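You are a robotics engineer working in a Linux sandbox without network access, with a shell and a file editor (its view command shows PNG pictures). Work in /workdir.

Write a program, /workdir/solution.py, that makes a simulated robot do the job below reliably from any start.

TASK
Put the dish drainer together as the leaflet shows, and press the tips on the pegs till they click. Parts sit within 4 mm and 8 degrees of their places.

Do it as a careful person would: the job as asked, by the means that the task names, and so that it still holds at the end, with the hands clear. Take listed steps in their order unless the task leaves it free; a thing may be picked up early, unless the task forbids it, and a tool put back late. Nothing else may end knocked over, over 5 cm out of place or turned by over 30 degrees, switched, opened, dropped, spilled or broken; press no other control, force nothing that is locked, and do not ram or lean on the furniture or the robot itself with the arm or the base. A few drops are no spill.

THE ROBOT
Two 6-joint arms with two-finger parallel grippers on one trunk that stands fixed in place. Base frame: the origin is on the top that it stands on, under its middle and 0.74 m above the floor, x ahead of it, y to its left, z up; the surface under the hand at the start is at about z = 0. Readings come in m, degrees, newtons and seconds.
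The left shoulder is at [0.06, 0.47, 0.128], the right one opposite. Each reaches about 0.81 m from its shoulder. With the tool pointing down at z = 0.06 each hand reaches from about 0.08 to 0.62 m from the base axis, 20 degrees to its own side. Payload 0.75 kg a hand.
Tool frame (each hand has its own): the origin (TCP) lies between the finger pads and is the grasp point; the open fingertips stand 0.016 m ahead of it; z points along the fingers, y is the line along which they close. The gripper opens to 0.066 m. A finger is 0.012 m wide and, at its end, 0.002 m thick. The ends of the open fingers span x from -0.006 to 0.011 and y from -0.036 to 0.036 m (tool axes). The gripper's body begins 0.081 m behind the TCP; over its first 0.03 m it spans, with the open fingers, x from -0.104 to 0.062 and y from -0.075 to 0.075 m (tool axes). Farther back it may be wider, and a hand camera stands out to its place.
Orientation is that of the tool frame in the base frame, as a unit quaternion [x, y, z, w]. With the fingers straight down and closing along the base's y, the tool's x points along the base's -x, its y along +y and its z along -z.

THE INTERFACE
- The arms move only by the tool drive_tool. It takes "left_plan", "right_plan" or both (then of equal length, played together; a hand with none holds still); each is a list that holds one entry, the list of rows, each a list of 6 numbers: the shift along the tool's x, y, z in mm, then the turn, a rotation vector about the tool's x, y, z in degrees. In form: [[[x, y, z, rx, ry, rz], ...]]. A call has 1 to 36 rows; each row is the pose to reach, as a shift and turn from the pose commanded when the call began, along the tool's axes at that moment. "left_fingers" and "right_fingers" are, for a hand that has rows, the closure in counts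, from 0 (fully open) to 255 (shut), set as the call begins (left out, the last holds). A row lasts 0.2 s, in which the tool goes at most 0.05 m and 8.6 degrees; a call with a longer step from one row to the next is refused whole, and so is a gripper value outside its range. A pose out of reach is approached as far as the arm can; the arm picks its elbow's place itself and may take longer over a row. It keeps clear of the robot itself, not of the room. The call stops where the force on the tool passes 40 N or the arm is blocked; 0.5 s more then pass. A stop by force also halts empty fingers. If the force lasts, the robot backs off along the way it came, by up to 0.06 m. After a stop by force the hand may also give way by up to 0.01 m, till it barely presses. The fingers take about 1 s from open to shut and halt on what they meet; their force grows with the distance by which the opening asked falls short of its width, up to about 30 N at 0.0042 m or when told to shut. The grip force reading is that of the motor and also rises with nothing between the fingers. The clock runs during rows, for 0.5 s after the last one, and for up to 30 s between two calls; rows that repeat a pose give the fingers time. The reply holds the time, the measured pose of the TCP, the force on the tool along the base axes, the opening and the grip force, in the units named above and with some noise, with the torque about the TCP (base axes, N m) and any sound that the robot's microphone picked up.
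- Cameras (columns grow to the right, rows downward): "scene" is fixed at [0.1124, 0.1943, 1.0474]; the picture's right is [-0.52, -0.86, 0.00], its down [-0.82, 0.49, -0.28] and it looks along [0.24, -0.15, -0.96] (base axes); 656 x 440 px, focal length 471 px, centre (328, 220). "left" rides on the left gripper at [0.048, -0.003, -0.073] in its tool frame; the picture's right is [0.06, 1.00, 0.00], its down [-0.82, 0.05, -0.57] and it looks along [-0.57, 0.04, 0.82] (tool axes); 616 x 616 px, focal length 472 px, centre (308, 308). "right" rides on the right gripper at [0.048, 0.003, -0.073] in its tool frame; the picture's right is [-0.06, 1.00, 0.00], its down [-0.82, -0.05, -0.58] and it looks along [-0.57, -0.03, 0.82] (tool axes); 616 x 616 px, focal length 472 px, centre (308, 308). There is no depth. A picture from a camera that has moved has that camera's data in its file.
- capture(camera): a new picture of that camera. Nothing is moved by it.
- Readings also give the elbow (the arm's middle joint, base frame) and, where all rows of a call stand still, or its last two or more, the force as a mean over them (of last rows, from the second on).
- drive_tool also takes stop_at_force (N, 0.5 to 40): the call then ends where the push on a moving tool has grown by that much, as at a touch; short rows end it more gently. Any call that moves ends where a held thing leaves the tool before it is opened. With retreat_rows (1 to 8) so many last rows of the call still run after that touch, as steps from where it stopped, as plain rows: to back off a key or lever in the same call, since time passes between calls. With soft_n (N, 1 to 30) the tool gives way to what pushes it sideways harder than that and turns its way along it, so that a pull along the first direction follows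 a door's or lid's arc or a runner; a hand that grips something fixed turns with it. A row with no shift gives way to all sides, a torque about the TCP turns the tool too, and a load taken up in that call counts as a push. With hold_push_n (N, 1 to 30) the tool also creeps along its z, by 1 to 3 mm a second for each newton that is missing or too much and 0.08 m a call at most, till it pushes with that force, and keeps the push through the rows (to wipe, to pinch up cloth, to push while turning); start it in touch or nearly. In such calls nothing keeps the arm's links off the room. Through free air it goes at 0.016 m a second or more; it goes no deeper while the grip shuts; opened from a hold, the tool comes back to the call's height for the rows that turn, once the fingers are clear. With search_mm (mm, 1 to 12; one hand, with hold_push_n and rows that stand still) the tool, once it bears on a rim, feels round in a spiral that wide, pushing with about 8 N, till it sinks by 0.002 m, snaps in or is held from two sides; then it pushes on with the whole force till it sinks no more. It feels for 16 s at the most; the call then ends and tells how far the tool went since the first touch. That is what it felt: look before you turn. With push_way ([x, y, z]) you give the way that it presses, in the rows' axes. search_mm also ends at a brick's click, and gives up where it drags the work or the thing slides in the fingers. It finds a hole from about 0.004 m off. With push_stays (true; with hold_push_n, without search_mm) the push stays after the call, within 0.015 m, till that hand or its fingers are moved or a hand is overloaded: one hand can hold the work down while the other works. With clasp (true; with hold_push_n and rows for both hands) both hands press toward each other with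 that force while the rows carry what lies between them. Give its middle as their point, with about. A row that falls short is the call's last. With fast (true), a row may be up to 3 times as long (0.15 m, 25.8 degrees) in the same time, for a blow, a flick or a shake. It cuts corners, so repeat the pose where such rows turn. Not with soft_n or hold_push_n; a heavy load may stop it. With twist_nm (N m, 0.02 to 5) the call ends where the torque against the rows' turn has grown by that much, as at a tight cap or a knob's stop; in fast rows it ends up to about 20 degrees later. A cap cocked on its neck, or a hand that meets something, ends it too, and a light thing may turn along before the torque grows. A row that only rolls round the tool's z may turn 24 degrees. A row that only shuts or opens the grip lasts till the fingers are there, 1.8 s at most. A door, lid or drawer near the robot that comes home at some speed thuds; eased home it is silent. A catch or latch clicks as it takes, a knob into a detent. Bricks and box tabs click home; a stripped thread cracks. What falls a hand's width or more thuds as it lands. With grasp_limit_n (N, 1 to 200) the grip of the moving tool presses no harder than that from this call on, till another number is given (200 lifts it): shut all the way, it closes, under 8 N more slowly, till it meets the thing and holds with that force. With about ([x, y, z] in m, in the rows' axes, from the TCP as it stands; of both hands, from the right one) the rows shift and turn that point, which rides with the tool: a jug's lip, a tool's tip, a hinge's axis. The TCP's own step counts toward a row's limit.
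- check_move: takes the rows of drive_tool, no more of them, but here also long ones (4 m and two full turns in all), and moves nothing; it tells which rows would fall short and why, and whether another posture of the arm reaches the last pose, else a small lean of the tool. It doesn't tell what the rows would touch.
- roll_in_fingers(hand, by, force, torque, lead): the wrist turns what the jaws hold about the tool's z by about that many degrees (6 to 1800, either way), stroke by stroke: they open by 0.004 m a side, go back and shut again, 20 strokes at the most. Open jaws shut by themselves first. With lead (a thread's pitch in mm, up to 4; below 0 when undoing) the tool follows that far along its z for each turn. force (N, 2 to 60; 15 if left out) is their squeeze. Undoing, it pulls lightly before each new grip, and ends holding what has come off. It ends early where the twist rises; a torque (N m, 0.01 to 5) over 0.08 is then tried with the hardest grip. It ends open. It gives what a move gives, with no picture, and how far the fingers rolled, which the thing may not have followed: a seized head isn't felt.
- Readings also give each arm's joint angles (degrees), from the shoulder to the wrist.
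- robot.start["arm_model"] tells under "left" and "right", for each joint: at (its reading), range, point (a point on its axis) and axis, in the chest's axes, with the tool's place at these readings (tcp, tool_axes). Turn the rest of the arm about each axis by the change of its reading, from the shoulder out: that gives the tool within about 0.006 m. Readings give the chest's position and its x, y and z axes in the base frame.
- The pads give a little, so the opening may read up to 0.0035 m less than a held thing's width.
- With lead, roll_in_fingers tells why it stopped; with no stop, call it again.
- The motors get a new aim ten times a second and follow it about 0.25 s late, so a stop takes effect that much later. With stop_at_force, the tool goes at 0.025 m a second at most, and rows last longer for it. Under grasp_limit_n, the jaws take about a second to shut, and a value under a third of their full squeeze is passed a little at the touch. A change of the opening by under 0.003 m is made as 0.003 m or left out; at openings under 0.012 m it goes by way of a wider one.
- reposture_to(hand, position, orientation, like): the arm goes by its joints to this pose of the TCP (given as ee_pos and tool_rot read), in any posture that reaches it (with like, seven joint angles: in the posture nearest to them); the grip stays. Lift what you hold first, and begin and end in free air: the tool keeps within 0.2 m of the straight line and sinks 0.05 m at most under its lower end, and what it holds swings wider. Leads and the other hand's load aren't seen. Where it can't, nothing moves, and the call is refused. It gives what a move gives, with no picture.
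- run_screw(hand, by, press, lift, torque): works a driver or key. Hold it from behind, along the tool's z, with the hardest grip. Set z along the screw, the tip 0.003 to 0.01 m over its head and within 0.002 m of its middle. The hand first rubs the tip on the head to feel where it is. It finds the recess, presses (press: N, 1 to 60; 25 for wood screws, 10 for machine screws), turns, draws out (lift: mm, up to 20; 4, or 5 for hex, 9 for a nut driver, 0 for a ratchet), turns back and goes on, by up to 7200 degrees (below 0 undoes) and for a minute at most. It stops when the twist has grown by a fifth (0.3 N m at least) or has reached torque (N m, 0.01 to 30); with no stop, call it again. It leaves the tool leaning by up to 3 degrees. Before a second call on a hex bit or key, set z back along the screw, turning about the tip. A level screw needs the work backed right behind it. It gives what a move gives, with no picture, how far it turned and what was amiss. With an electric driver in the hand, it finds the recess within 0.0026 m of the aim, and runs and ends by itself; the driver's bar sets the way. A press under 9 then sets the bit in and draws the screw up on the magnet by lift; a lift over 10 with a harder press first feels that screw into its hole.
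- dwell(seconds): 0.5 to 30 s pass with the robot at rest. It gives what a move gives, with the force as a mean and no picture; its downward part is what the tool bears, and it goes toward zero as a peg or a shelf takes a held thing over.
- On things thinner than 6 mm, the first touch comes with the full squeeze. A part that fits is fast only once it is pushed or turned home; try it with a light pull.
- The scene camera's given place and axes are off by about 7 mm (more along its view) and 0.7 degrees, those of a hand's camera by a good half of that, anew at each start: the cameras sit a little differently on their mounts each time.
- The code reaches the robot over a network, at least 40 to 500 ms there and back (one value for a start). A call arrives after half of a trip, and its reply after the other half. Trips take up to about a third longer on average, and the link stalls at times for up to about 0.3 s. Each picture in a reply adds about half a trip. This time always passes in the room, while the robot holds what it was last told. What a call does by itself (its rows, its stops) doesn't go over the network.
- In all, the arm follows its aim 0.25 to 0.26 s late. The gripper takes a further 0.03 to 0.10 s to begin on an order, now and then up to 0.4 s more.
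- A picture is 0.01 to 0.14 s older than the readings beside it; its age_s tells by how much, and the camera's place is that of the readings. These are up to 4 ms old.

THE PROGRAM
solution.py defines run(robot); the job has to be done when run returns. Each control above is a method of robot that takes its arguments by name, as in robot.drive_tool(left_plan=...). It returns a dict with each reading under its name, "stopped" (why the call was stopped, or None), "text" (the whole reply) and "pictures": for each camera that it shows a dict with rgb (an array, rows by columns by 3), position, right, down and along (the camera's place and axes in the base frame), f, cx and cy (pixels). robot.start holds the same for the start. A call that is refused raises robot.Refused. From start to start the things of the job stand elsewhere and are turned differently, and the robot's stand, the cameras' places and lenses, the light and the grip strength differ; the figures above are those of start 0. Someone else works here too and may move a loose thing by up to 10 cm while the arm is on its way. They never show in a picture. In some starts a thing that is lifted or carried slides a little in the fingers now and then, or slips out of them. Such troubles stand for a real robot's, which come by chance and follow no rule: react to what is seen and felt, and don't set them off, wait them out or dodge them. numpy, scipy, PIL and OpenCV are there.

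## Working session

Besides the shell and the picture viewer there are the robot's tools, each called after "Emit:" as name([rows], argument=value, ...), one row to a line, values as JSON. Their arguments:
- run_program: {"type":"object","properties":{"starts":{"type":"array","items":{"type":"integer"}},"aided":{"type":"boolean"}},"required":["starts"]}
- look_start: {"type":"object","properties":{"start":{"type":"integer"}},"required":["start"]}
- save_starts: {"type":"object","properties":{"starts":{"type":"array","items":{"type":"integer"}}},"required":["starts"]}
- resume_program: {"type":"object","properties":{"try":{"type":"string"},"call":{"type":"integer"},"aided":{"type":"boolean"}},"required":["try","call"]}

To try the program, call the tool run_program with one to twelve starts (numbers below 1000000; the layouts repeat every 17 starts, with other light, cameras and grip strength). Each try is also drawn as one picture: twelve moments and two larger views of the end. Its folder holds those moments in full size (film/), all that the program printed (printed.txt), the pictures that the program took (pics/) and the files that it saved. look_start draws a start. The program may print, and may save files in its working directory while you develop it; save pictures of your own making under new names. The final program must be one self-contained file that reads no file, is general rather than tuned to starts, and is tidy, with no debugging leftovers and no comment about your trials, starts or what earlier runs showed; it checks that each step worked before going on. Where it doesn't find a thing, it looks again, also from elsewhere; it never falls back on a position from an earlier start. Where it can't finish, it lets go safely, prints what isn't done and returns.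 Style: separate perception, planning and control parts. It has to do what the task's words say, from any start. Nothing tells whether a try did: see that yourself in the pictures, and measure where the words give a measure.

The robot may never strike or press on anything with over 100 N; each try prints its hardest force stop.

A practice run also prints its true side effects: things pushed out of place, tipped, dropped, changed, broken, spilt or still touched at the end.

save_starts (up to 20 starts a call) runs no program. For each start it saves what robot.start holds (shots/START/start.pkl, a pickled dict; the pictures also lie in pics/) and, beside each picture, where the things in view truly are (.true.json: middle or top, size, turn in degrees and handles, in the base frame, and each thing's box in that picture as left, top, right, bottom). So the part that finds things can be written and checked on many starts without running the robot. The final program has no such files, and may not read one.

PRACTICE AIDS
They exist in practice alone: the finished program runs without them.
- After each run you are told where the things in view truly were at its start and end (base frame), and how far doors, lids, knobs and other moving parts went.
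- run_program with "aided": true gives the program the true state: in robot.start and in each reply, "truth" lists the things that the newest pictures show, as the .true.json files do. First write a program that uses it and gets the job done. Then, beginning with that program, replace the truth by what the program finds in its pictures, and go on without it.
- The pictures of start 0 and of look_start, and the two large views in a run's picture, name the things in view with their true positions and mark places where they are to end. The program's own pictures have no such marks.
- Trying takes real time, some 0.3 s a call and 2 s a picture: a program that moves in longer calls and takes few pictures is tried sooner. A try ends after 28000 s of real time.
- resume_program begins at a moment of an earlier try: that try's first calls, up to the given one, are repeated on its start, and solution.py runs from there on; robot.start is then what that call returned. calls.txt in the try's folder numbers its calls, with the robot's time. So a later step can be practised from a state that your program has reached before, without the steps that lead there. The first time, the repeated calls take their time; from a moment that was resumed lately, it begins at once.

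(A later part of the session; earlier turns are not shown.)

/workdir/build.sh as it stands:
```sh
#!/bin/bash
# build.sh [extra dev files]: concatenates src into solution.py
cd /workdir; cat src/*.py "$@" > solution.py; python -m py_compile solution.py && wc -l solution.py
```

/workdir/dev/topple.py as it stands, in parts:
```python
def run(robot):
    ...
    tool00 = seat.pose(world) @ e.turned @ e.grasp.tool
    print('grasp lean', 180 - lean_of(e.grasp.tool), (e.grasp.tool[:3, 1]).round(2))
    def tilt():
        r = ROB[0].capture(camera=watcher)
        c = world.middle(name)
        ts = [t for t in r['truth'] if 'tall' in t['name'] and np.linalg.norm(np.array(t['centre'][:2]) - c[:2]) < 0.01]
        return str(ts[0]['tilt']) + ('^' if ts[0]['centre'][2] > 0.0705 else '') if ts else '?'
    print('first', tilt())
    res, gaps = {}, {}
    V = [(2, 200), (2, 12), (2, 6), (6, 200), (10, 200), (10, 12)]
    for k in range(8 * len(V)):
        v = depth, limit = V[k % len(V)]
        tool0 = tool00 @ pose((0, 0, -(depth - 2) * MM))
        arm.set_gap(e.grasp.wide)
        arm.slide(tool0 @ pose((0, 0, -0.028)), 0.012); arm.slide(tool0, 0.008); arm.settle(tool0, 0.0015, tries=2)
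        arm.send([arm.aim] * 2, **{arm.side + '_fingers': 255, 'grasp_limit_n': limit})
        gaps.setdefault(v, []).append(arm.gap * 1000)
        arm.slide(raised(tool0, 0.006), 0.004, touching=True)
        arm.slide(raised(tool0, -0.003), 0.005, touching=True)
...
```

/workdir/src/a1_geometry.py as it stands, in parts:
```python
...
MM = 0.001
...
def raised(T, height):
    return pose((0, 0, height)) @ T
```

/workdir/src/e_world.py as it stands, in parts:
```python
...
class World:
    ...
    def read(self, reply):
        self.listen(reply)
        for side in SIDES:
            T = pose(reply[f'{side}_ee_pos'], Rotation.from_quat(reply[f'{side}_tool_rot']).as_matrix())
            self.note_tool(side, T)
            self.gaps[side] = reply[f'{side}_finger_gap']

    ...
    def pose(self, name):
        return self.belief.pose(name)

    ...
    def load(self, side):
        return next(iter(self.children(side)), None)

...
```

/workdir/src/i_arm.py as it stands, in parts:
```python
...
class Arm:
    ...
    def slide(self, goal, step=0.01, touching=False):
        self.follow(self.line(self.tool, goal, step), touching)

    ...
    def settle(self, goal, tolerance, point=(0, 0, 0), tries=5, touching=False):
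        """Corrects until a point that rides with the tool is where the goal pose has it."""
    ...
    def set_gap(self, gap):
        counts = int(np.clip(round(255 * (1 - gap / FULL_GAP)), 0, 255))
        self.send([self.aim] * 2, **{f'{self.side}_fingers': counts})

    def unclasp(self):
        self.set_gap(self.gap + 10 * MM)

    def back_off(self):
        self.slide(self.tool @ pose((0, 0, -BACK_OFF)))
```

Emit:
run_program(starts=[76,82,78], aided=true)

```text
start 76: the program ran to its end; ended at 1110 s after 729 calls; force stops 0; side effects: none; picture: runs/048_start76/film.png
truly, at the start (base frame, m): drainer base middle [0.336, 0.055, 0.017], turned -96.0 degrees; tall plate hoop middle [0.38, 0.359, 0.072], turned -74.0 degrees; tall plate hoop middle [0.403, 0.282, 0.072], turned -74.0 degrees; low plate hoop middle [0.369, 0.397, 0.054], turned -74.0 degrees; low plate hoop middle [0.391, 0.321, 0.054], turned -74.0 degrees; glass peg middle [0.485, -0.218, 0.077], turned -116.0 degrees; glass peg middle [0.465, -0.258, 0.077], turned -116.0 degrees; glass peg middle [0.446, -0.299, 0.077], turned -116.0 degrees; cutlery cup middle [0.146, -0.07, 0.045], turned 178.0 degrees; cup divider middle [0.424, -0.343, 0.074], turned -116.0 degrees; peg tip middle [0.463, -0.415, 0.011], turned 6.0 degrees; peg holder middle [0.452, -0.285, 0.021], turned -116.0 degrees; drainer leaflet middle [0.61, 0.101, 0.133], turned -87.0 degrees; hoop holder middle [0.386, 0.34, 0.021], turned -74.0 degrees
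truly, at the end (base frame, m): drainer base middle [0.336, 0.055, 0.017], turned -96.0 degrees; tall plate hoop middle [0.35, 0.179, 0.068], turned -96.0 degrees; tall plate hoop middle [0.403, 0.282, 0.072], turned -74.0 degrees; low plate hoop middle [0.369, 0.397, 0.054], turned -74.0 degrees; low plate hoop middle [0.391, 0.321, 0.054], turned -74.0 degrees; glass peg middle [0.485, -0.218, 0.077], turned -116.0 degrees; glass peg middle [0.465, -0.258, 0.077], turned -116.0 degrees; glass peg middle [0.446, -0.299, 0.077], turned -116.0 degrees; cutlery cup middle [0.146, -0.07, 0.045], turned 178.0 degrees; cup divider middle [0.424, -0.343, 0.074], turned -116.0 degrees; peg tip middle [0.463, -0.415, 0.011], turned 6.0 degrees; hoop holder middle [0.386, 0.34, 0.021], turned -74.0 degrees; drainer leaflet middle [0.61, 0.101, 0.133], turned -87.0 degrees; peg holder middle [0.452, -0.285, 0.021], turned -116.0 degrees
grasp lean 0.0 [-1.  0.  0.]
first 0
(2, 200) 2>2 2>2 1>0 4>0 2>0 2>0 2>4 3>4 [2.9 2.9 2.9]
(2, 12) 2>0 1>0 3>0 2>2 0>0 0>0 2>2 0>0 [5.  3.2 2.9]
(2, 6) 2>2 1>0 0>0 3>2 0>0 2>2 3>4 0>0 [2.9 2.9 2.9]
(6, 200) 0>0 0>0 0>0 0>0 0>0 0>0 0>0 1>0 [4.7 4.7 4.7]
(10, 200) 0>0 2>2 2>0 0>0 0>0 0>0 1>0 0>0 [4.7 4.7 4.7]
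(10, 12) 0>0 2>2 2>4 2>0 2>0 0>0 1>0 0>0 [5. 5. 5.]

start 82: the program ran to its end; ended at 931 s after 686 calls; force stops 0; side effects: none; picture: runs/048_start82/film.png
truly, at the start (base frame, m): drainer base middle [0.312, 0.019, 0.017], turned 15.0 degrees; tall plate hoop middle [0.224, 0.33, 0.072], turned -67.0 degrees; tall plate hoop middle [0.255, 0.256, 0.072], turned -67.0 degrees; low plate hoop middle [0.209, 0.367, 0.054], turned -67.0 degrees; low plate hoop middle [0.24, 0.293, 0.054], turned -67.0 degrees; glass peg middle [0.376, -0.215, 0.077], turned -96.0 degrees; glass peg middle [0.371, -0.26, 0.077], turned -96.0 degrees; glass peg middle [0.367, -0.305, 0.077], turned -96.0 degrees; cutlery cup middle [0.131, -0.241, 0.045], turned -118.0 degrees; cup divider middle [0.362, -0.353, 0.074], turned -96.0 degrees; peg tip middle [0.283, -0.207, 0.011], turned -34.0 degrees; peg tip middle [0.1, -0.339, 0.011], turned 100.0 degrees; peg tip middle [0.588, -0.286, 0.011], turned -14.0 degrees; peg holder middle [0.368, -0.29, 0.021], turned -96.0 degrees; hoop holder middle [0.232, 0.311, 0.021], turned -67.0 degrees; drainer leaflet middle [0.625, -0.025, 0.133], turned -90.0 degrees
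truly, at the end (base frame, m): drainer base middle [0.312, 0.019, 0.017], turned 15.0 degrees; tall plate hoop middle [0.192, -0.013, 0.068], turned -165.0 degrees; tall plate hoop middle [0.255, 0.256, 0.072], turned -67.0 degrees; low plate hoop middle [0.209, 0.367, 0.054], turned -67.0 degrees; low plate hoop middle [0.24, 0.293, 0.054], turned -67.0 degrees; glass peg middle [0.367, -0.305, 0.077], turned -96.0 degrees; cutlery cup middle [0.131, -0.241, 0.045], turned -118.0 degrees; cup divider middle [0.362, -0.353, 0.074], turned -96.0 degrees; peg tip middle [0.283, -0.207, 0.011], turned -34.0 degrees; peg tip middle [0.1, -0.339, 0.011], turned 100.0 degrees; peg tip middle [0.588, -0.286, 0.011], turned -14.0 degrees; peg holder middle [0.368, -0.29, 0.021], turned -96.0 degrees; drainer leaflet middle [0.625, -0.025, 0.133], turned -90.0 degrees; hoop holder middle [0.232, 0.311, 0.021], turned -67.0 degrees
grasp lean 0.0 [-1.  0.  0.]
first 0
(2, 200) 2>2 2>2 2>2 2>2 2>3 1>0 1>2 1>0 [2.2 2.2 2.2]
(2, 12) 2>2 2>0 0>0 1>0 2>2 1>0 3>0 2>2 [2.5 2.2 2.2]
(2, 6) 1>0 0>0 2>0 2>3 1>0 0>0 1>0 2>0 [2.9 2.5 1.8]
(6, 200) 0>0 0>0 0>0 0>0 0>0 0>0 1>0 2>0 [2.9 2.9 4.7]
(10, 200) 2>0 0>0 2>2 0>0 2>0 1>0 1>0 0>0 [4.7 4.7 4.7]
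(10, 12) 0>0 0>0 0>0 2>2 2>0 1>0 0>0 0>0 [5. 5. 5.]

start 78: the program ran to its end; ended at 518 s after 376 calls; force stops 0; side effects: none; picture: runs/048_start78/film.png
truly, at the start (base frame, m): drainer base middle [0.228, -0.036, 0.017], turned 87.0 degrees; tall plate hoop middle [0.34, 0.335, 0.072], turned -114.0 degrees; tall plate hoop middle [0.308, 0.262, 0.072], turned -114.0 degrees; low plate hoop middle [0.356, 0.372, 0.054], turned -114.0 degrees; low plate hoop middle [0.324, 0.298, 0.054], turned -114.0 degrees; glass peg middle [0.417, -0.187, 0.077], turned -75.0 degrees; glass peg middle [0.429, -0.231, 0.077], turned -75.0 degrees; glass peg middle [0.441, -0.274, 0.077], turned -75.0 degrees; cutlery cup middle [0.211, -0.294, 0.045], turned 29.0 degrees; cup divider middle [0.454, -0.321, 0.074], turned -75.0 degrees; peg tip middle [0.324, -0.246, 0.011], turned -88.0 degrees; peg tip middle [0.423, 0.114, 0.011], turned -12.0 degrees; peg tip middle [0.54, -0.291, 0.011], turned -87.0 degrees; peg holder middle [0.437, -0.26, 0.021], turned -75.0 degrees; drainer leaflet middle [0.599, 0.072, 0.133], turned -88.0 degrees; hoop holder middle [0.332, 0.317, 0.021], turned -114.0 degrees
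truly, at the end (base frame, m): drainer base middle [0.228, -0.036, 0.017], turned 87.0 degrees; tall plate hoop middle [0.227, -0.13, 0.1], turned -92.0 degrees; tall plate hoop middle [0.308, 0.262, 0.072], turned -114.0 degrees; low plate hoop middle [0.356, 0.372, 0.054], turned -114.0 degrees; low plate hoop middle [0.324, 0.298, 0.054], turned -114.0 degrees; glass peg middle [0.417, -0.187, 0.077], turned -75.0 degrees; glass peg middle [0.429, -0.231, 0.077], turned -75.0 degrees; glass peg middle [0.441, -0.274, 0.077], turned -75.0 degrees; cutlery cup middle [0.211, -0.294, 0.045], turned 29.0 degrees; cup divider middle [0.454, -0.321, 0.074], turned -75.0 degrees; peg tip middle [0.324, -0.246, 0.011], turned -88.0 degrees; peg tip middle [0.423, 0.114, 0.011], turned -12.0 degrees; peg tip middle [0.54, -0.291, 0.011], turned -87.0 degrees; peg holder middle [0.437, -0.26, 0.021], turned -75.0 degrees; drainer leaflet middle [0.599, 0.072, 0.133], turned -88.0 degrees
grasp lean 37.5 [-0.79  0.   -0.61]
first 3
(2, 200) 1>0 1>0 2>2 0>0 [2.7 2.6 3.1]
(2, 12) 0>0 0>0 0>0 0>0 [3.6 3.2 4.9]
(2, 6) 2>2 2>3 1>2 2>? [3.6 3.1 3.6]
(6, 200) 0>4 4>4 0>0 [4.8 4.8 4.8]
(10, 200) 3>4 0>0 3>0 [4.8 4.8 4.8]
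(10, 12) 3>4 0>0 0>0 [5.3 4.9 4.9]
```

```bash
cd /workdir
python - <<'E'
s=open('/workdir/dev/topple.py').read()
i=s.index("    V = [")
s=s[:i]+'''    V = [('wipe', 13), ('wipe', 22), ('none', 13), ('none', 22)]
    for k in range(10 * len(V)):
        v = wipe, wide = V[k % len(V)]
        tool0 = tool00
        arm.set_gap(e.grasp.wide)
        arm.slide(tool0 @ pose((0, 0, -0.028)), 0.012); arm.slide(tool0, 0.008); arm.settle(tool0, 0.0015, tries=2)
        arm.set_gap(0); g0 = arm.gap
        arm.slide(raised(tool0, 0.006), 0.004, touching=True)
        arm.slide(raised(tool0, -0.003), 0.005, touching=True)
        arm.settle(raised(tool0, 0.001), 0.001, tries=3, touching=True)
        arm.unclasp()
        if wipe == 'wipe': arm.slide(arm.tool @ pose((0, 0, 0.005)), 0.003, touching=True)
        tips = tool0 @ pose((0, 0, -0.007))
        arm.slide(tips, 0.004, touching=True); arm.settle(tips, 0.001, tries=2, touching=True)
        arm.set_gap(0); g1 = arm.gap
        arm.set_gap(wide * MM)
        arm.back_off()
        res.setdefault(v, []).append('%.0f/%.0f:' % (g0 * 1e4, g1 * 1e4) + tilt())
        if res[v][-1].endswith('?'): break
    for v in res: print(v, ' '.join(res[v]))
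'''
open('/workdir/dev/topple.py','w').write(s)
E
./build.sh dev/harness.py dev/topple.py
```

```text
2827 solution.py
```

Emit:
run_program(starts=[82,78,83], aided=true)

```text
start 82: the program ran to its end; ended at 946 s after 669 calls; force stops 0; side effects: none; picture: runs/049_start82/film.png
truly, at the start (base frame, m): drainer base middle [0.312, 0.019, 0.017], turned 15.0 degrees; tall plate hoop middle [0.224, 0.33, 0.072], turned -67.0 degrees; tall plate hoop middle [0.255, 0.256, 0.072], turned -67.0 degrees; low plate hoop middle [0.209, 0.367, 0.054], turned -67.0 degrees; low plate hoop middle [0.24, 0.293, 0.054], turned -67.0 degrees; glass peg middle [0.376, -0.215, 0.077], turned -96.0 degrees; glass peg middle [0.371, -0.26, 0.077], turned -96.0 degrees; glass peg middle [0.367, -0.305, 0.077], turned -96.0 degrees; cutlery cup middle [0.131, -0.241, 0.045], turned -118.0 degrees; cup divider middle [0.362, -0.353, 0.074], turned -96.0 degrees; peg tip middle [0.283, -0.207, 0.011], turned -34.0 degrees; peg tip middle [0.1, -0.339, 0.011], turned 100.0 degrees; peg tip middle [0.588, -0.286, 0.011], turned -14.0 degrees; peg holder middle [0.368, -0.29, 0.021], turned -96.0 degrees; hoop holder middle [0.232, 0.311, 0.021], turned -67.0 degrees; drainer leaflet middle [0.625, -0.025, 0.133], turned -90.0 degrees
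truly, at the end (base frame, m): drainer base middle [0.312, 0.019, 0.017], turned 15.0 degrees; tall plate hoop middle [0.224, 0.33, 0.072], turned -67.0 degrees; tall plate hoop middle [0.192, -0.014, 0.068], turned -165.0 degrees; low plate hoop middle [0.209, 0.367, 0.054], turned -67.0 degrees; low plate hoop middle [0.24, 0.293, 0.054], turned -67.0 degrees; cutlery cup middle [0.131, -0.241, 0.045], turned -118.0 degrees; cup divider middle [0.362, -0.353, 0.074], turned -96.0 degrees; peg tip middle [0.283, -0.207, 0.011], turned -34.0 degrees; peg tip middle [0.1, -0.339, 0.011], turned 100.0 degrees; peg tip middle [0.588, -0.286, 0.011], turned -14.0 degrees; peg holder middle [0.368, -0.29, 0.021], turned -96.0 degrees; drainer leaflet middle [0.625, -0.025, 0.133], turned -90.0 degrees; hoop holder middle [0.232, 0.311, 0.021], turned -67.0 degrees
grasp lean 0.0 [-1.  0.  0.]
first 4
('wipe', 13) 25/47:0 29/47:2 22/47:2 25/47:0 29/47:0 25/47:0 29/47:0 25/47:0 29/47:4 29/47:0
('wipe', 22) 25/47:0 29/47:0 29/47:0 29/47:4 29/47:0 25/47:0 29/47:0 29/47:0 29/47:0 25/47:2
('none', 13) 25/47:3 29/47:0 32/47:0 22/47:0 29/47:0 29/47:0 29/47:0 25/47:1 22/47:0 22/47:0
('none', 22) 29/47:0 22/47:2 29/47:2 25/47:0 25/47:0 22/47:0 18/47:0 29/47:0 22/47:0 18/47:0

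start 78: the program ran to its end; ended at 1060 s after 754 calls; force stops 0; side effects: none; picture: runs/049_start78/film.png
truly, at the start (base frame, m): drainer base middle [0.228, -0.036, 0.017], turned 87.0 degrees; tall plate hoop middle [0.34, 0.335, 0.072], turned -114.0 degrees; tall plate hoop middle [0.308, 0.262, 0.072], turned -114.0 degrees; low plate hoop middle [0.356, 0.372, 0.054], turned -114.0 degrees; low plate hoop middle [0.324, 0.298, 0.054], turned -114.0 degrees; glass peg middle [0.417, -0.187, 0.077], turned -75.0 degrees; glass peg middle [0.429, -0.231, 0.077], turned -75.0 degrees; glass peg middle [0.441, -0.274, 0.077], turned -75.0 degrees; cutlery cup middle [0.211, -0.294, 0.045], turned 29.0 degrees; cup divider middle [0.454, -0.321, 0.074], turned -75.0 degrees; peg tip middle [0.324, -0.246, 0.011], turned -88.0 degrees; peg tip middle [0.423, 0.114, 0.011], turned -12.0 degrees; peg tip middle [0.54, -0.291, 0.011], turned -87.0 degrees; peg holder middle [0.437, -0.26, 0.021], turned -75.0 degrees; drainer leaflet middle [0.599, 0.072, 0.133], turned -88.0 degrees; hoop holder middle [0.332, 0.317, 0.021], turned -114.0 degrees
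truly, at the end (base frame, m): drainer base middle [0.228, -0.036, 0.017], turned 87.0 degrees; tall plate hoop middle [0.222, -0.16, 0.068], turned -93.0 degrees; tall plate hoop middle [0.308, 0.262, 0.072], turned -114.0 degrees; low plate hoop middle [0.356, 0.372, 0.054], turned -114.0 degrees; low plate hoop middle [0.324, 0.298, 0.054], turned -114.0 degrees; glass peg middle [0.417, -0.187, 0.077], turned -75.0 degrees; glass peg middle [0.429, -0.231, 0.077], turned -75.0 degrees; glass peg middle [0.441, -0.274, 0.077], turned -75.0 degrees; cutlery cup middle [0.211, -0.294, 0.045], turned 29.0 degrees; cup divider middle [0.454, -0.321, 0.074], turned -75.0 degrees; peg tip middle [0.324, -0.246, 0.011], turned -88.0 degrees; peg tip middle [0.423, 0.114, 0.011], turned -12.0 degrees; peg tip middle [0.54, -0.291, 0.011], turned -87.0 degrees; peg holder middle [0.437, -0.26, 0.021], turned -75.0 degrees; drainer leaflet middle [0.599, 0.072, 0.133], turned -88.0 degrees; hoop holder middle [0.332, 0.317, 0.021], turned -114.0 degrees
grasp lean 12.5 [-0.98  0.    0.22]
first 0
('wipe', 13) 24/48:0 20/48:0 20/48:0 24/48:0 15/48:0 27/48:2 26/48:0 26/48:0 24/48:2 24/48:0
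('wipe', 22) 26/48:0 22/48:4 24/48:0 26/48:0 26/48:0 26/48:3 24/48:0 24/48:3 19/48:4 24/48:0
('none', 13) 24/48:0 24/48:3 24/48:0 20/48:0 22/48:0 24/48:0 24/48:0 20/48:2 26/48:0 24/48:0
('none', 22) 24/48:0 24/48:2 24/48:0 20/48:0 24/48:0 27/48:4 24/48:0 26/48:3 26/48:2 26/48:0

start 83: the program ran to its end; ended at 291 s after 149 calls; force stops 0; side effects: none; picture: runs/049_start83/film.png
truly, at the start (base frame, m): drainer base middle [0.412, 0.041, 0.017], turned 83.0 degrees; tall plate hoop middle [0.311, 0.355, 0.072], turned -89.0 degrees; tall plate hoop middle [0.313, 0.275, 0.072], turned -89.0 degrees; low plate hoop middle [0.311, 0.395, 0.054], turned -89.0 degrees; low plate hoop middle [0.312, 0.315, 0.054], turned -89.0 degrees; glass peg middle [0.444, -0.177, 0.077], turned -84.0 degrees; glass peg middle [0.449, -0.222, 0.077], turned -84.0 degrees; glass peg middle [0.454, -0.266, 0.077], turned -84.0 degrees; cutlery cup middle [0.255, -0.41, 0.045], turned 88.0 degrees; cup divider middle [0.459, -0.315, 0.074], turned -84.0 degrees; peg tip middle [0.338, -0.222, 0.011], turned -11.0 degrees; peg tip middle [0.227, -0.316, 0.011], turned -17.0 degrees; peg holder middle [0.452, -0.252, 0.021], turned -84.0 degrees; hoop holder middle [0.312, 0.335, 0.021], turned -89.0 degrees; drainer leaflet middle [0.653, 0.017, 0.133], turned -89.0 degrees
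truly, at the end (base frame, m): drainer base middle [0.412, 0.041, 0.017], turned 83.0 degrees; tall plate hoop middle [0.396, -0.082, 0.068], turned -97.0 degrees; tall plate hoop middle [0.313, 0.275, 0.072], turned -89.0 degrees; low plate hoop middle [0.311, 0.395, 0.054], turned -89.0 degrees; low plate hoop middle [0.312, 0.315, 0.054], turned -89.0 degrees; glass peg middle [0.444, -0.177, 0.077], turned -84.0 degrees; glass peg middle [0.449, -0.222, 0.077], turned -84.0 degrees; glass peg middle [0.454, -0.266, 0.077], turned -84.0 degrees; cutlery cup middle [0.255, -0.41, 0.045], turned 88.0 degrees; cup divider middle [0.459, -0.315, 0.074], turned -84.0 degrees; peg tip middle [0.248, 0.068, 0.011], turned -179.0 degrees; peg tip middle [0.338, -0.222, 0.011], turned -11.0 degrees; peg tip middle [0.227, -0.316, 0.011], turned -17.0 degrees; peg holder middle [0.452, -0.252, 0.021], turned -84.0 degrees; drainer leaflet middle [0.653, 0.017, 0.133], turned -89.0 degrees; hoop holder middle [0.312, 0.335, 0.021], turned -89.0 degrees
grasp lean 34.775436669718914 [-0.91  0.   -0.42]
first 4
('wipe', 13) 46/46:0
('wipe', 22) 46/46:?
```

```bash
cd /workdir; python - <<'E'
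import pickle,numpy as np
for run in ('047_start78','048_start78'):
    META,SEEN=pickle.load(open(f'runs/{run}/seen.pkl','rb')) if False else (None,None)
    L=[l.split() for l in open(f'runs/{run}/calls.txt')]
    caps=[int(l[0]) for l in L if l[3]=='capture']
    import glob,os
    pics=sorted(os.path.basename(f) for f in glob.glob(f'runs/{run}/pics/*.png') if not os.path.basename(f).startswith('000'))
    print(run,len(caps),len(pics),[(c,p) for c,p in zip(caps,pics) if p[:3] in('420','423')], list(zip(caps,pics))[-3:])
E
```

```text
047_start78 95 95 [(377, '420_right.png'), (380, '423_right.png')] [(462, '508_right.png'), (473, '519_right.png'), (476, '522_right.png')]
048_start78 80 80 [] [(362, '403_right.png'), (373, '414_right.png'), (376, '417_right.png')]
```

```bash
cd /workdir; cat > dev/probe.py <<'E'
import numpy as np, cv2
def run(robot):
    def tell(tag, r):
        p = robot.capture(camera='left')
        cv2.imwrite('own%s.png' % tag, p['pictures']['left']['rgb'][..., ::-1])
        print(tag, r['left_ee_pos'], r['left_finger_gap'], [(t['centre'], t['tilt']) for t in p['truth'] if 'tall' in t['name'] and t['centre'][1] < 0.2])
    tell('0', robot.start)
    for k in range(1, 6): tell(str(k), robot.drive_tool(left_plan=[[[0, 0, -5, 0, 0, 0]] * 2]))
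E
cp dev/probe.py solution.py
```

```text
(no output)
```

Emit:
resume_program(try="047_start78", call=378, aided=true)

```text
start 78: the program ran to its end; ended at 519 s after 11 calls; force stops 0; side effects: none; picture: runs/050_start78/film.png
truly, at the start (base frame, m): drainer base middle [0.228, -0.036, 0.017], turned 87.0 degrees; tall plate hoop middle [0.34, 0.335, 0.072], turned -114.0 degrees; tall plate hoop middle [0.308, 0.262, 0.072], turned -114.0 degrees; low plate hoop middle [0.356, 0.372, 0.054], turned -114.0 degrees; low plate hoop middle [0.324, 0.298, 0.054], turned -114.0 degrees; glass peg middle [0.417, -0.187, 0.077], turned -75.0 degrees; glass peg middle [0.429, -0.231, 0.077], turned -75.0 degrees; glass peg middle [0.441, -0.274, 0.077], turned -75.0 degrees; cutlery cup middle [0.211, -0.294, 0.045], turned 29.0 degrees; cup divider middle [0.454, -0.321, 0.074], turned -75.0 degrees; peg tip middle [0.324, -0.246, 0.011], turned -88.0 degrees; peg tip middle [0.423, 0.114, 0.011], turned -12.0 degrees; peg tip middle [0.54, -0.291, 0.011], turned -87.0 degrees; peg holder middle [0.437, -0.26, 0.021], turned -75.0 degrees; drainer leaflet middle [0.599, 0.072, 0.133], turned -88.0 degrees; hoop holder middle [0.332, 0.317, 0.021], turned -114.0 degrees
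truly, at the end (base frame, m): drainer base middle [0.228, -0.036, 0.017], turned 87.0 degrees; tall plate hoop middle [0.222, -0.159, 0.068], turned -93.0 degrees; tall plate hoop middle [0.308, 0.262, 0.072], turned -114.0 degrees; low plate hoop middle [0.356, 0.372, 0.054], turned -114.0 degrees; low plate hoop middle [0.324, 0.298, 0.054], turned -114.0 degrees; glass peg middle [0.417, -0.187, 0.077], turned -75.0 degrees; glass peg middle [0.429, -0.231, 0.077], turned -75.0 degrees; glass peg middle [0.441, -0.274, 0.077], turned -75.0 degrees; cutlery cup middle [0.211, -0.294, 0.045], turned 29.0 degrees; cup divider middle [0.454, -0.321, 0.074], turned -75.0 degrees; peg tip middle [0.324, -0.246, 0.011], turned -88.0 degrees; peg tip middle [0.423, 0.114, 0.011], turned -12.0 degrees; peg tip middle [0.54, -0.291, 0.011], turned -87.0 degrees; peg holder middle [0.437, -0.26, 0.021], turned -75.0 degrees; drainer leaflet middle [0.599, 0.072, 0.133], turned -88.0 degrees
0 [0.224, -0.1648, 0.1187] 0.0129 [([0.222, -0.161, 0.068], 0)]
1 [0.2237, -0.164, 0.1174] 0.0129 [([0.222, -0.161, 0.068], 1)]
2 [0.2227, -0.1616, 0.1148] 0.0129 [([0.222, -0.158, 0.068], 3)]
3 [0.2218, -0.1589, 0.1173] 0.0129 [([0.222, -0.158, 0.068], 3)]
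4 [0.2204, -0.156, 0.1219] 0.0129 [([0.222, -0.162, 0.068], 2)]
5 [0.2191, -0.1524, 0.1253] 0.0129 [([0.222, -0.159, 0.068], 2)]
```

```bash
cd /workdir; python - <<'E'
s=open('/workdir/dev/topple.py').read()
i=s.index("    V = [")
s=s[:i].replace("camera=watcher","camera=e.side")+'''    V = [(-1, 0), (-1, 1), (1, 0), (-3, 0)]
    for k in range(12 * len(V)):
        v = height, wipe = V[k % len(V)]
        tool0 = tool00
        arm.slide(tool0 @ pose((0, 0, -0.028)), 0.012); arm.slide(tool0, 0.008); arm.settle(tool0, 0.0015, tries=2)
        arm.set_gap(0); g0 = arm.gap
        arm.slide(raised(tool0, 0.006), 0.004, touching=True)
        arm.slide(raised(tool0, -0.003), 0.005, touching=True)
        arm.settle(raised(tool0, height * MM), 0.001, tries=3, touching=True)
        arm.unclasp()
        if wipe: arm.slide(arm.tool @ pose((0, 0, 0.005)), 0.003, touching=True)
        arm.set_gap(26 * MM)
        arm.back_off()
        res.setdefault(v, []).append(tilt())
        if res[v][-1].endswith('?'): break
    for v in res: print(v, ' '.join(res[v]))
'''
s=s.replace("    res, gaps = {}, {}\n","    res, gaps = {}, {}\n    arm.set_gap(26 * MM)\n")
open('/workdir/dev/topple.py','w').write(s)
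E
./build.sh dev/harness.py dev/topple.py
```

```text
2824 solution.py
```

Emit:
run_program(starts=[76,82,78,83], aided=true)

```text
start 76: the program ran to its end; ended at 1035 s after 642 calls; force stops 0; side effects: none; picture: runs/051_start76/film.png
truly, at the start (base frame, m): drainer base middle [0.336, 0.055, 0.017], turned -96.0 degrees; tall plate hoop middle [0.38, 0.359, 0.072], turned -74.0 degrees; tall plate hoop middle [0.403, 0.282, 0.072], turned -74.0 degrees; low plate hoop middle [0.369, 0.397, 0.054], turned -74.0 degrees; low plate hoop middle [0.391, 0.321, 0.054], turned -74.0 degrees; glass peg middle [0.485, -0.218, 0.077], turned -116.0 degrees; glass peg middle [0.465, -0.258, 0.077], turned -116.0 degrees; glass peg middle [0.446, -0.299, 0.077], turned -116.0 degrees; cutlery cup middle [0.146, -0.07, 0.045], turned 178.0 degrees; cup divider middle [0.424, -0.343, 0.074], turned -116.0 degrees; peg tip middle [0.463, -0.415, 0.011], turned 6.0 degrees; peg holder middle [0.452, -0.285, 0.021], turned -116.0 degrees; drainer leaflet middle [0.61, 0.101, 0.133], turned -87.0 degrees; hoop holder middle [0.386, 0.34, 0.021], turned -74.0 degrees
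truly, at the end (base frame, m): drainer base middle [0.336, 0.055, 0.017], turned -96.0 degrees; tall plate hoop middle [0.351, 0.179, 0.068], turned -97.0 degrees; tall plate hoop middle [0.403, 0.282, 0.072], turned -73.0 degrees; low plate hoop middle [0.391, 0.321, 0.054], turned -73.0 degrees; glass peg middle [0.485, -0.218, 0.077], turned -116.0 degrees; glass peg middle [0.465, -0.258, 0.077], turned -116.0 degrees; glass peg middle [0.446, -0.299, 0.077], turned -116.0 degrees; cutlery cup middle [0.146, -0.07, 0.045], turned 178.0 degrees; cup divider middle [0.424, -0.343, 0.074], turned -116.0 degrees; peg tip middle [0.463, -0.415, 0.011], turned 6.0 degrees; hoop holder middle [0.386, 0.34, 0.021], turned -73.0 degrees; drainer leaflet middle [0.61, 0.101, 0.133], turned -87.0 degrees
grasp lean 0.0 [-1.  0.  0.]
first 0
(-1, 0) 0 0 2 0 0 0 0 0 0 0 0 0
(-1, 1) 0 0 3 0 0 2 0 2 0 0 0 0
(1, 0) 0 0 2 0 0 0 0 0 0 0 0 0
(-3, 0) 0 0 0 0 0 2 0 0 0 3 2 0

start 82: the program ran to its end; ended at 841 s after 598 calls; force stops 0; side effects: none; picture: runs/051_start82/film.png
truly, at the start (base frame, m): drainer base middle [0.312, 0.019, 0.017], turned 15.0 degrees; tall plate hoop middle [0.224, 0.33, 0.072], turned -67.0 degrees; tall plate hoop middle [0.255, 0.256, 0.072], turned -67.0 degrees; low plate hoop middle [0.209, 0.367, 0.054], turned -67.0 degrees; low plate hoop middle [0.24, 0.293, 0.054], turned -67.0 degrees; glass peg middle [0.376, -0.215, 0.077], turned -96.0 degrees; glass peg middle [0.371, -0.26, 0.077], turned -96.0 degrees; glass peg middle [0.367, -0.305, 0.077], turned -96.0 degrees; cutlery cup middle [0.131, -0.241, 0.045], turned -118.0 degrees; cup divider middle [0.362, -0.353, 0.074], turned -96.0 degrees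; peg tip middle [0.283, -0.207, 0.011], turned -34.0 degrees; peg tip middle [0.1, -0.339, 0.011], turned 100.0 degrees; peg tip middle [0.588, -0.286, 0.011], turned -14.0 degrees; peg holder middle [0.368, -0.29, 0.021], turned -96.0 degrees; hoop holder middle [0.232, 0.311, 0.021], turned -67.0 degrees; drainer leaflet middle [0.625, -0.025, 0.133], turned -90.0 degrees
truly, at the end (base frame, m): drainer base middle [0.312, 0.019, 0.017], turned 15.0 degrees; tall plate hoop middle [0.192, -0.014, 0.068], turned -165.0 degrees; low plate hoop middle [0.209, 0.367, 0.054], turned -67.0 degrees; glass peg middle [0.367, -0.305, 0.077], turned -96.0 degrees; cutlery cup middle [0.131, -0.241, 0.045], turned -118.0 degrees; cup divider middle [0.362, -0.353, 0.074], turned -96.0 degrees; peg tip middle [0.283, -0.207, 0.011], turned -34.0 degrees; peg tip middle [0.1, -0.339, 0.011], turned 100.0 degrees; peg tip middle [0.588, -0.286, 0.011], turned -14.0 degrees; peg holder middle [0.368, -0.29, 0.021], turned -96.0 degrees; drainer leaflet middle [0.625, -0.025, 0.133], turned -90.0 degrees; hoop holder middle [0.232, 0.311, 0.021], turned -67.0 degrees
grasp lean 0.0 [-1.  0.  0.]
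first 0
(-1, 0) 0 3 0 0 0 0 0 3 2 0 0 0
(-1, 1) 0 2 0 4 3 0 0 0 4 0 2 2
(1, 0) 2 0 0 2 0 2 0 0 0 2 2 0
(-3, 0) 2 0 0 0 2 2 3 0 0 0 0 0

start 78: the program ran to its end; ended at 839 s after 635 calls; force stops 0; side effects: none; picture: runs/051_start78/film.png
truly, at the start (base frame, m): drainer base middle [0.228, -0.036, 0.017], turned 87.0 degrees; tall plate hoop middle [0.34, 0.335, 0.072], turned -114.0 degrees; tall plate hoop middle [0.308, 0.262, 0.072], turned -114.0 degrees; low plate hoop middle [0.356, 0.372, 0.054], turned -114.0 degrees; low plate hoop middle [0.324, 0.298, 0.054], turned -114.0 degrees; glass peg middle [0.417, -0.187, 0.077], turned -75.0 degrees; glass peg middle [0.429, -0.231, 0.077], turned -75.0 degrees; glass peg middle [0.441, -0.274, 0.077], turned -75.0 degrees; cutlery cup middle [0.211, -0.294, 0.045], turned 29.0 degrees; cup divider middle [0.454, -0.321, 0.074], turned -75.0 degrees; peg tip middle [0.324, -0.246, 0.011], turned -88.0 degrees; peg tip middle [0.423, 0.114, 0.011], turned -12.0 degrees; peg tip middle [0.54, -0.291, 0.011], turned -87.0 degrees; peg holder middle [0.437, -0.26, 0.021], turned -75.0 degrees; drainer leaflet middle [0.599, 0.072, 0.133], turned -88.0 degrees; hoop holder middle [0.332, 0.317, 0.021], turned -114.0 degrees
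truly, at the end (base frame, m): drainer base middle [0.228, -0.036, 0.017], turned 87.0 degrees; tall plate hoop middle [0.221, -0.161, 0.068], turned -93.0 degrees; tall plate hoop middle [0.308, 0.262, 0.072], turned -114.0 degrees; low plate hoop middle [0.356, 0.372, 0.054], turned -114.0 degrees; low plate hoop middle [0.324, 0.298, 0.054], turned -114.0 degrees; glass peg middle [0.417, -0.187, 0.077], turned -75.0 degrees; glass peg middle [0.429, -0.231, 0.077], turned -75.0 degrees; glass peg middle [0.441, -0.274, 0.077], turned -75.0 degrees; cutlery cup middle [0.211, -0.294, 0.045], turned 29.0 degrees; cup divider middle [0.454, -0.321, 0.074], turned -75.0 degrees; peg tip middle [0.324, -0.246, 0.011], turned -88.0 degrees; peg tip middle [0.423, 0.114, 0.011], turned -12.0 degrees; peg tip middle [0.54, -0.291, 0.011], turned -87.0 degrees; peg holder middle [0.437, -0.26, 0.021], turned -75.0 degrees; drainer leaflet middle [0.599, 0.072, 0.133], turned -88.0 degrees
grasp lean 37.5 [-0.79  0.   -0.61]
first 0
(-1, 0) 2 4 0 0 0 0 0 0 0 0 0 0
(-1, 1) 0 2 2 2 0 0 0 0 2 4 2 3
(1, 0) 0 3 0 0 0 0 4 0 4 0 2 0
(-3, 0) 0 3 0 4 0 0 2 0 0 0 0 0

start 83: the program ran to its end; ended at 287 s after 157 calls; force stops 0; side effects: none; picture: runs/051_start83/film.png
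truly, at the start (base frame, m): drainer base middle [0.412, 0.041, 0.017], turned 83.0 degrees; tall plate hoop middle [0.311, 0.355, 0.072], turned -89.0 degrees; tall plate hoop middle [0.313, 0.275, 0.072], turned -89.0 degrees; low plate hoop middle [0.311, 0.395, 0.054], turned -89.0 degrees; low plate hoop middle [0.312, 0.315, 0.054], turned -89.0 degrees; glass peg middle [0.444, -0.177, 0.077], turned -84.0 degrees; glass peg middle [0.449, -0.222, 0.077], turned -84.0 degrees; glass peg middle [0.454, -0.266, 0.077], turned -84.0 degrees; cutlery cup middle [0.255, -0.41, 0.045], turned 88.0 degrees; cup divider middle [0.459, -0.315, 0.074], turned -84.0 degrees; peg tip middle [0.338, -0.222, 0.011], turned -11.0 degrees; peg tip middle [0.227, -0.316, 0.011], turned -17.0 degrees; peg holder middle [0.452, -0.252, 0.021], turned -84.0 degrees; hoop holder middle [0.312, 0.335, 0.021], turned -89.0 degrees; drainer leaflet middle [0.653, 0.017, 0.133], turned -89.0 degrees
truly, at the end (base frame, m): drainer base middle [0.412, 0.041, 0.017], turned 83.0 degrees; tall plate hoop middle [0.396, -0.079, 0.068], turned -97.0 degrees; tall plate hoop middle [0.313, 0.275, 0.072], turned -89.0 degrees; low plate hoop middle [0.311, 0.395, 0.054], turned -89.0 degrees; low plate hoop middle [0.312, 0.315, 0.054], turned -89.0 degrees; glass peg middle [0.444, -0.177, 0.077], turned -84.0 degrees; glass peg middle [0.449, -0.222, 0.077], turned -84.0 degrees; glass peg middle [0.454, -0.266, 0.077], turned -84.0 degrees; cutlery cup middle [0.255, -0.41, 0.045], turned 88.0 degrees; cup divider middle [0.459, -0.315, 0.074], turned -84.0 degrees; peg tip middle [0.248, 0.068, 0.011], turned -179.0 degrees; peg tip middle [0.338, -0.222, 0.011], turned -11.0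 degrees; peg tip middle [0.227, -0.316, 0.011], turned -17.0 degrees; peg holder middle [0.452, -0.252, 0.021], turned -84.0 degrees; drainer leaflet middle [0.653, 0.017, 0.133], turned -89.0 degrees; hoop holder middle [0.312, 0.335, 0.021], turned -89.0 degrees
grasp lean 34.775436669718914 [-0.91  0.   -0.42]
first 0
(-1, 0) 0
(-1, 1) 0
(1, 0) 0
(-3, 0) ?
```

```bash
cd /workdir; cp old/final1/solution.py solution.py
sed -n 134,146p runs/032_start44/calls.txt; grep -n "c13[5-9] \|c14[0-5] " runs/032_start44/log.txt | cut -c1-200; grep -n "=====" runs/032_start44/log.txt | head -5; diff <(cat src/*.py) <(cat old/final1/src/*.py) && echo src unchanged
```

```text
134 310.4 s capture
135 314.8 s drive_tool
136 314.9 s capture
137 315.4 s capture
138 316.8 s drive_tool
139 317.8 s drive_tool
140 318.9 s drive_tool
141 320.1 s drive_tool
142 322.2 s drive_tool
143 322.4 s capture
144 322.9 s capture
145 327.9 s drive_tool
146 328.0 s capture
150:  foot c137 t310 miss [-1.26 -0.29 -0.64] [ 1.2 -0.1  0. ] F [0.2, -1.7, 4.3] gap 0.0028
151:  upright c140 t319 miss [ 0.13 -0.04  2.79] [-0.   0.2 -0.1] F [-4.3, 9.1, -4.1] gap 0.0027
127:===== hoop 3 left to base pitch 38 cost 1.3
191:===== hoop 3 right to base pitch 0 cost 0.1
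265:===== hoop 3 right to aloft pitch 90 cost 5.1
289:===== hoop 3 left to base pitch 54 cost 4.0
299:===== hoop 3 right to aloft pitch 92 cost 2.0
src unchanged
```

```bash
cd /workdir; cat > dev/probe.py <<'E'
def run(robot):
    def tell(tag, r):
        p = robot.capture(camera='left')
        print(tag, r['left_ee_pos'], r['left_finger_gap'], [(t['centre'], t['tilt']) for t in p['truth'] if 'tall' in t['name'] and t['centre'][1] < 0.2])
    tell('open', robot.start)
    tell('wide', robot.drive_tool(left_plan=[[[0] * 6] * 2], left_fingers=int(255 * (1 - 26 / 66))))
    tell('back', robot.drive_tool(left_plan=[[[0, 0, -10 * min(k, 5), 0, 0, 0] for k in range(1, 7)]]))
E
cp dev/probe.py solution.py
```

```text
(no output)
```

Emit:
resume_program(try="032_start44", call=141, aided=true)

```text
start 44: the program ran to its end; ended at 324 s after 5 calls; force stops 0; side effects: none; picture: runs/052_start44/film.png
truly, at the start (base frame, m): drainer base middle [0.228, -0.036, 0.017], turned 87.0 degrees; tall plate hoop middle [0.34, 0.335, 0.072], turned -114.0 degrees; tall plate hoop middle [0.308, 0.262, 0.072], turned -114.0 degrees; low plate hoop middle [0.356, 0.372, 0.054], turned -114.0 degrees; low plate hoop middle [0.324, 0.298, 0.054], turned -114.0 degrees; glass peg middle [0.417, -0.187, 0.077], turned -75.0 degrees; glass peg middle [0.429, -0.231, 0.077], turned -75.0 degrees; glass peg middle [0.441, -0.274, 0.077], turned -75.0 degrees; cutlery cup middle [0.211, -0.294, 0.045], turned 29.0 degrees; cup divider middle [0.454, -0.321, 0.074], turned -75.0 degrees; peg tip middle [0.324, -0.246, 0.011], turned -88.0 degrees; peg tip middle [0.423, 0.114, 0.011], turned -12.0 degrees; peg tip middle [0.54, -0.291, 0.011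], turned -87.0 degrees; drainer leaflet middle [0.599, 0.072, 0.133], turned -88.0 degrees; peg holder middle [0.437, -0.26, 0.021], turned -75.0 degrees; hoop holder middle [0.332, 0.317, 0.021], turned -114.0 degrees
truly, at the end (base frame, m): drainer base middle [0.228, -0.036, 0.017], turned 87.0 degrees; tall plate hoop middle [0.222, -0.158, 0.068], turned -93.0 degrees; tall plate hoop middle [0.307, 0.262, 0.072], turned -114.0 degrees; low plate hoop middle [0.356, 0.371, 0.054], turned -114.0 degrees; low plate hoop middle [0.323, 0.298, 0.054], turned -114.0 degrees; glass peg middle [0.417, -0.187, 0.077], turned -75.0 degrees; glass peg middle [0.429, -0.231, 0.077], turned -75.0 degrees; glass peg middle [0.441, -0.274, 0.077], turned -75.0 degrees; cutlery cup middle [0.211, -0.294, 0.045], turned 29.0 degrees; cup divider middle [0.454, -0.321, 0.074], turned -75.0 degrees; peg tip middle [0.324, -0.246, 0.011], turned -88.0 degrees; peg tip middle [0.423, 0.114, 0.011], turned -12.0 degrees; peg tip middle [0.54, -0.291, 0.011], turned -87.0 degrees; peg holder middle [0.437, -0.26, 0.021], turned -75.0 degrees; drainer leaflet middle [0.599, 0.072, 0.133], turned -88.0 degrees
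open [0.2214, -0.1623, 0.12] 0.0128 [([0.223, -0.16, 0.069], 1)]
wide [0.2217, -0.1627, 0.1204] 0.0258 [([0.222, -0.158, 0.068], 3)]
back [0.223, -0.1323, 0.1541] 0.0258 [([0.222, -0.158, 0.068], 3)]
```

```bash
cd /workdir; cp old/final1/solution.py solution.py
```

```text
(no output)
```

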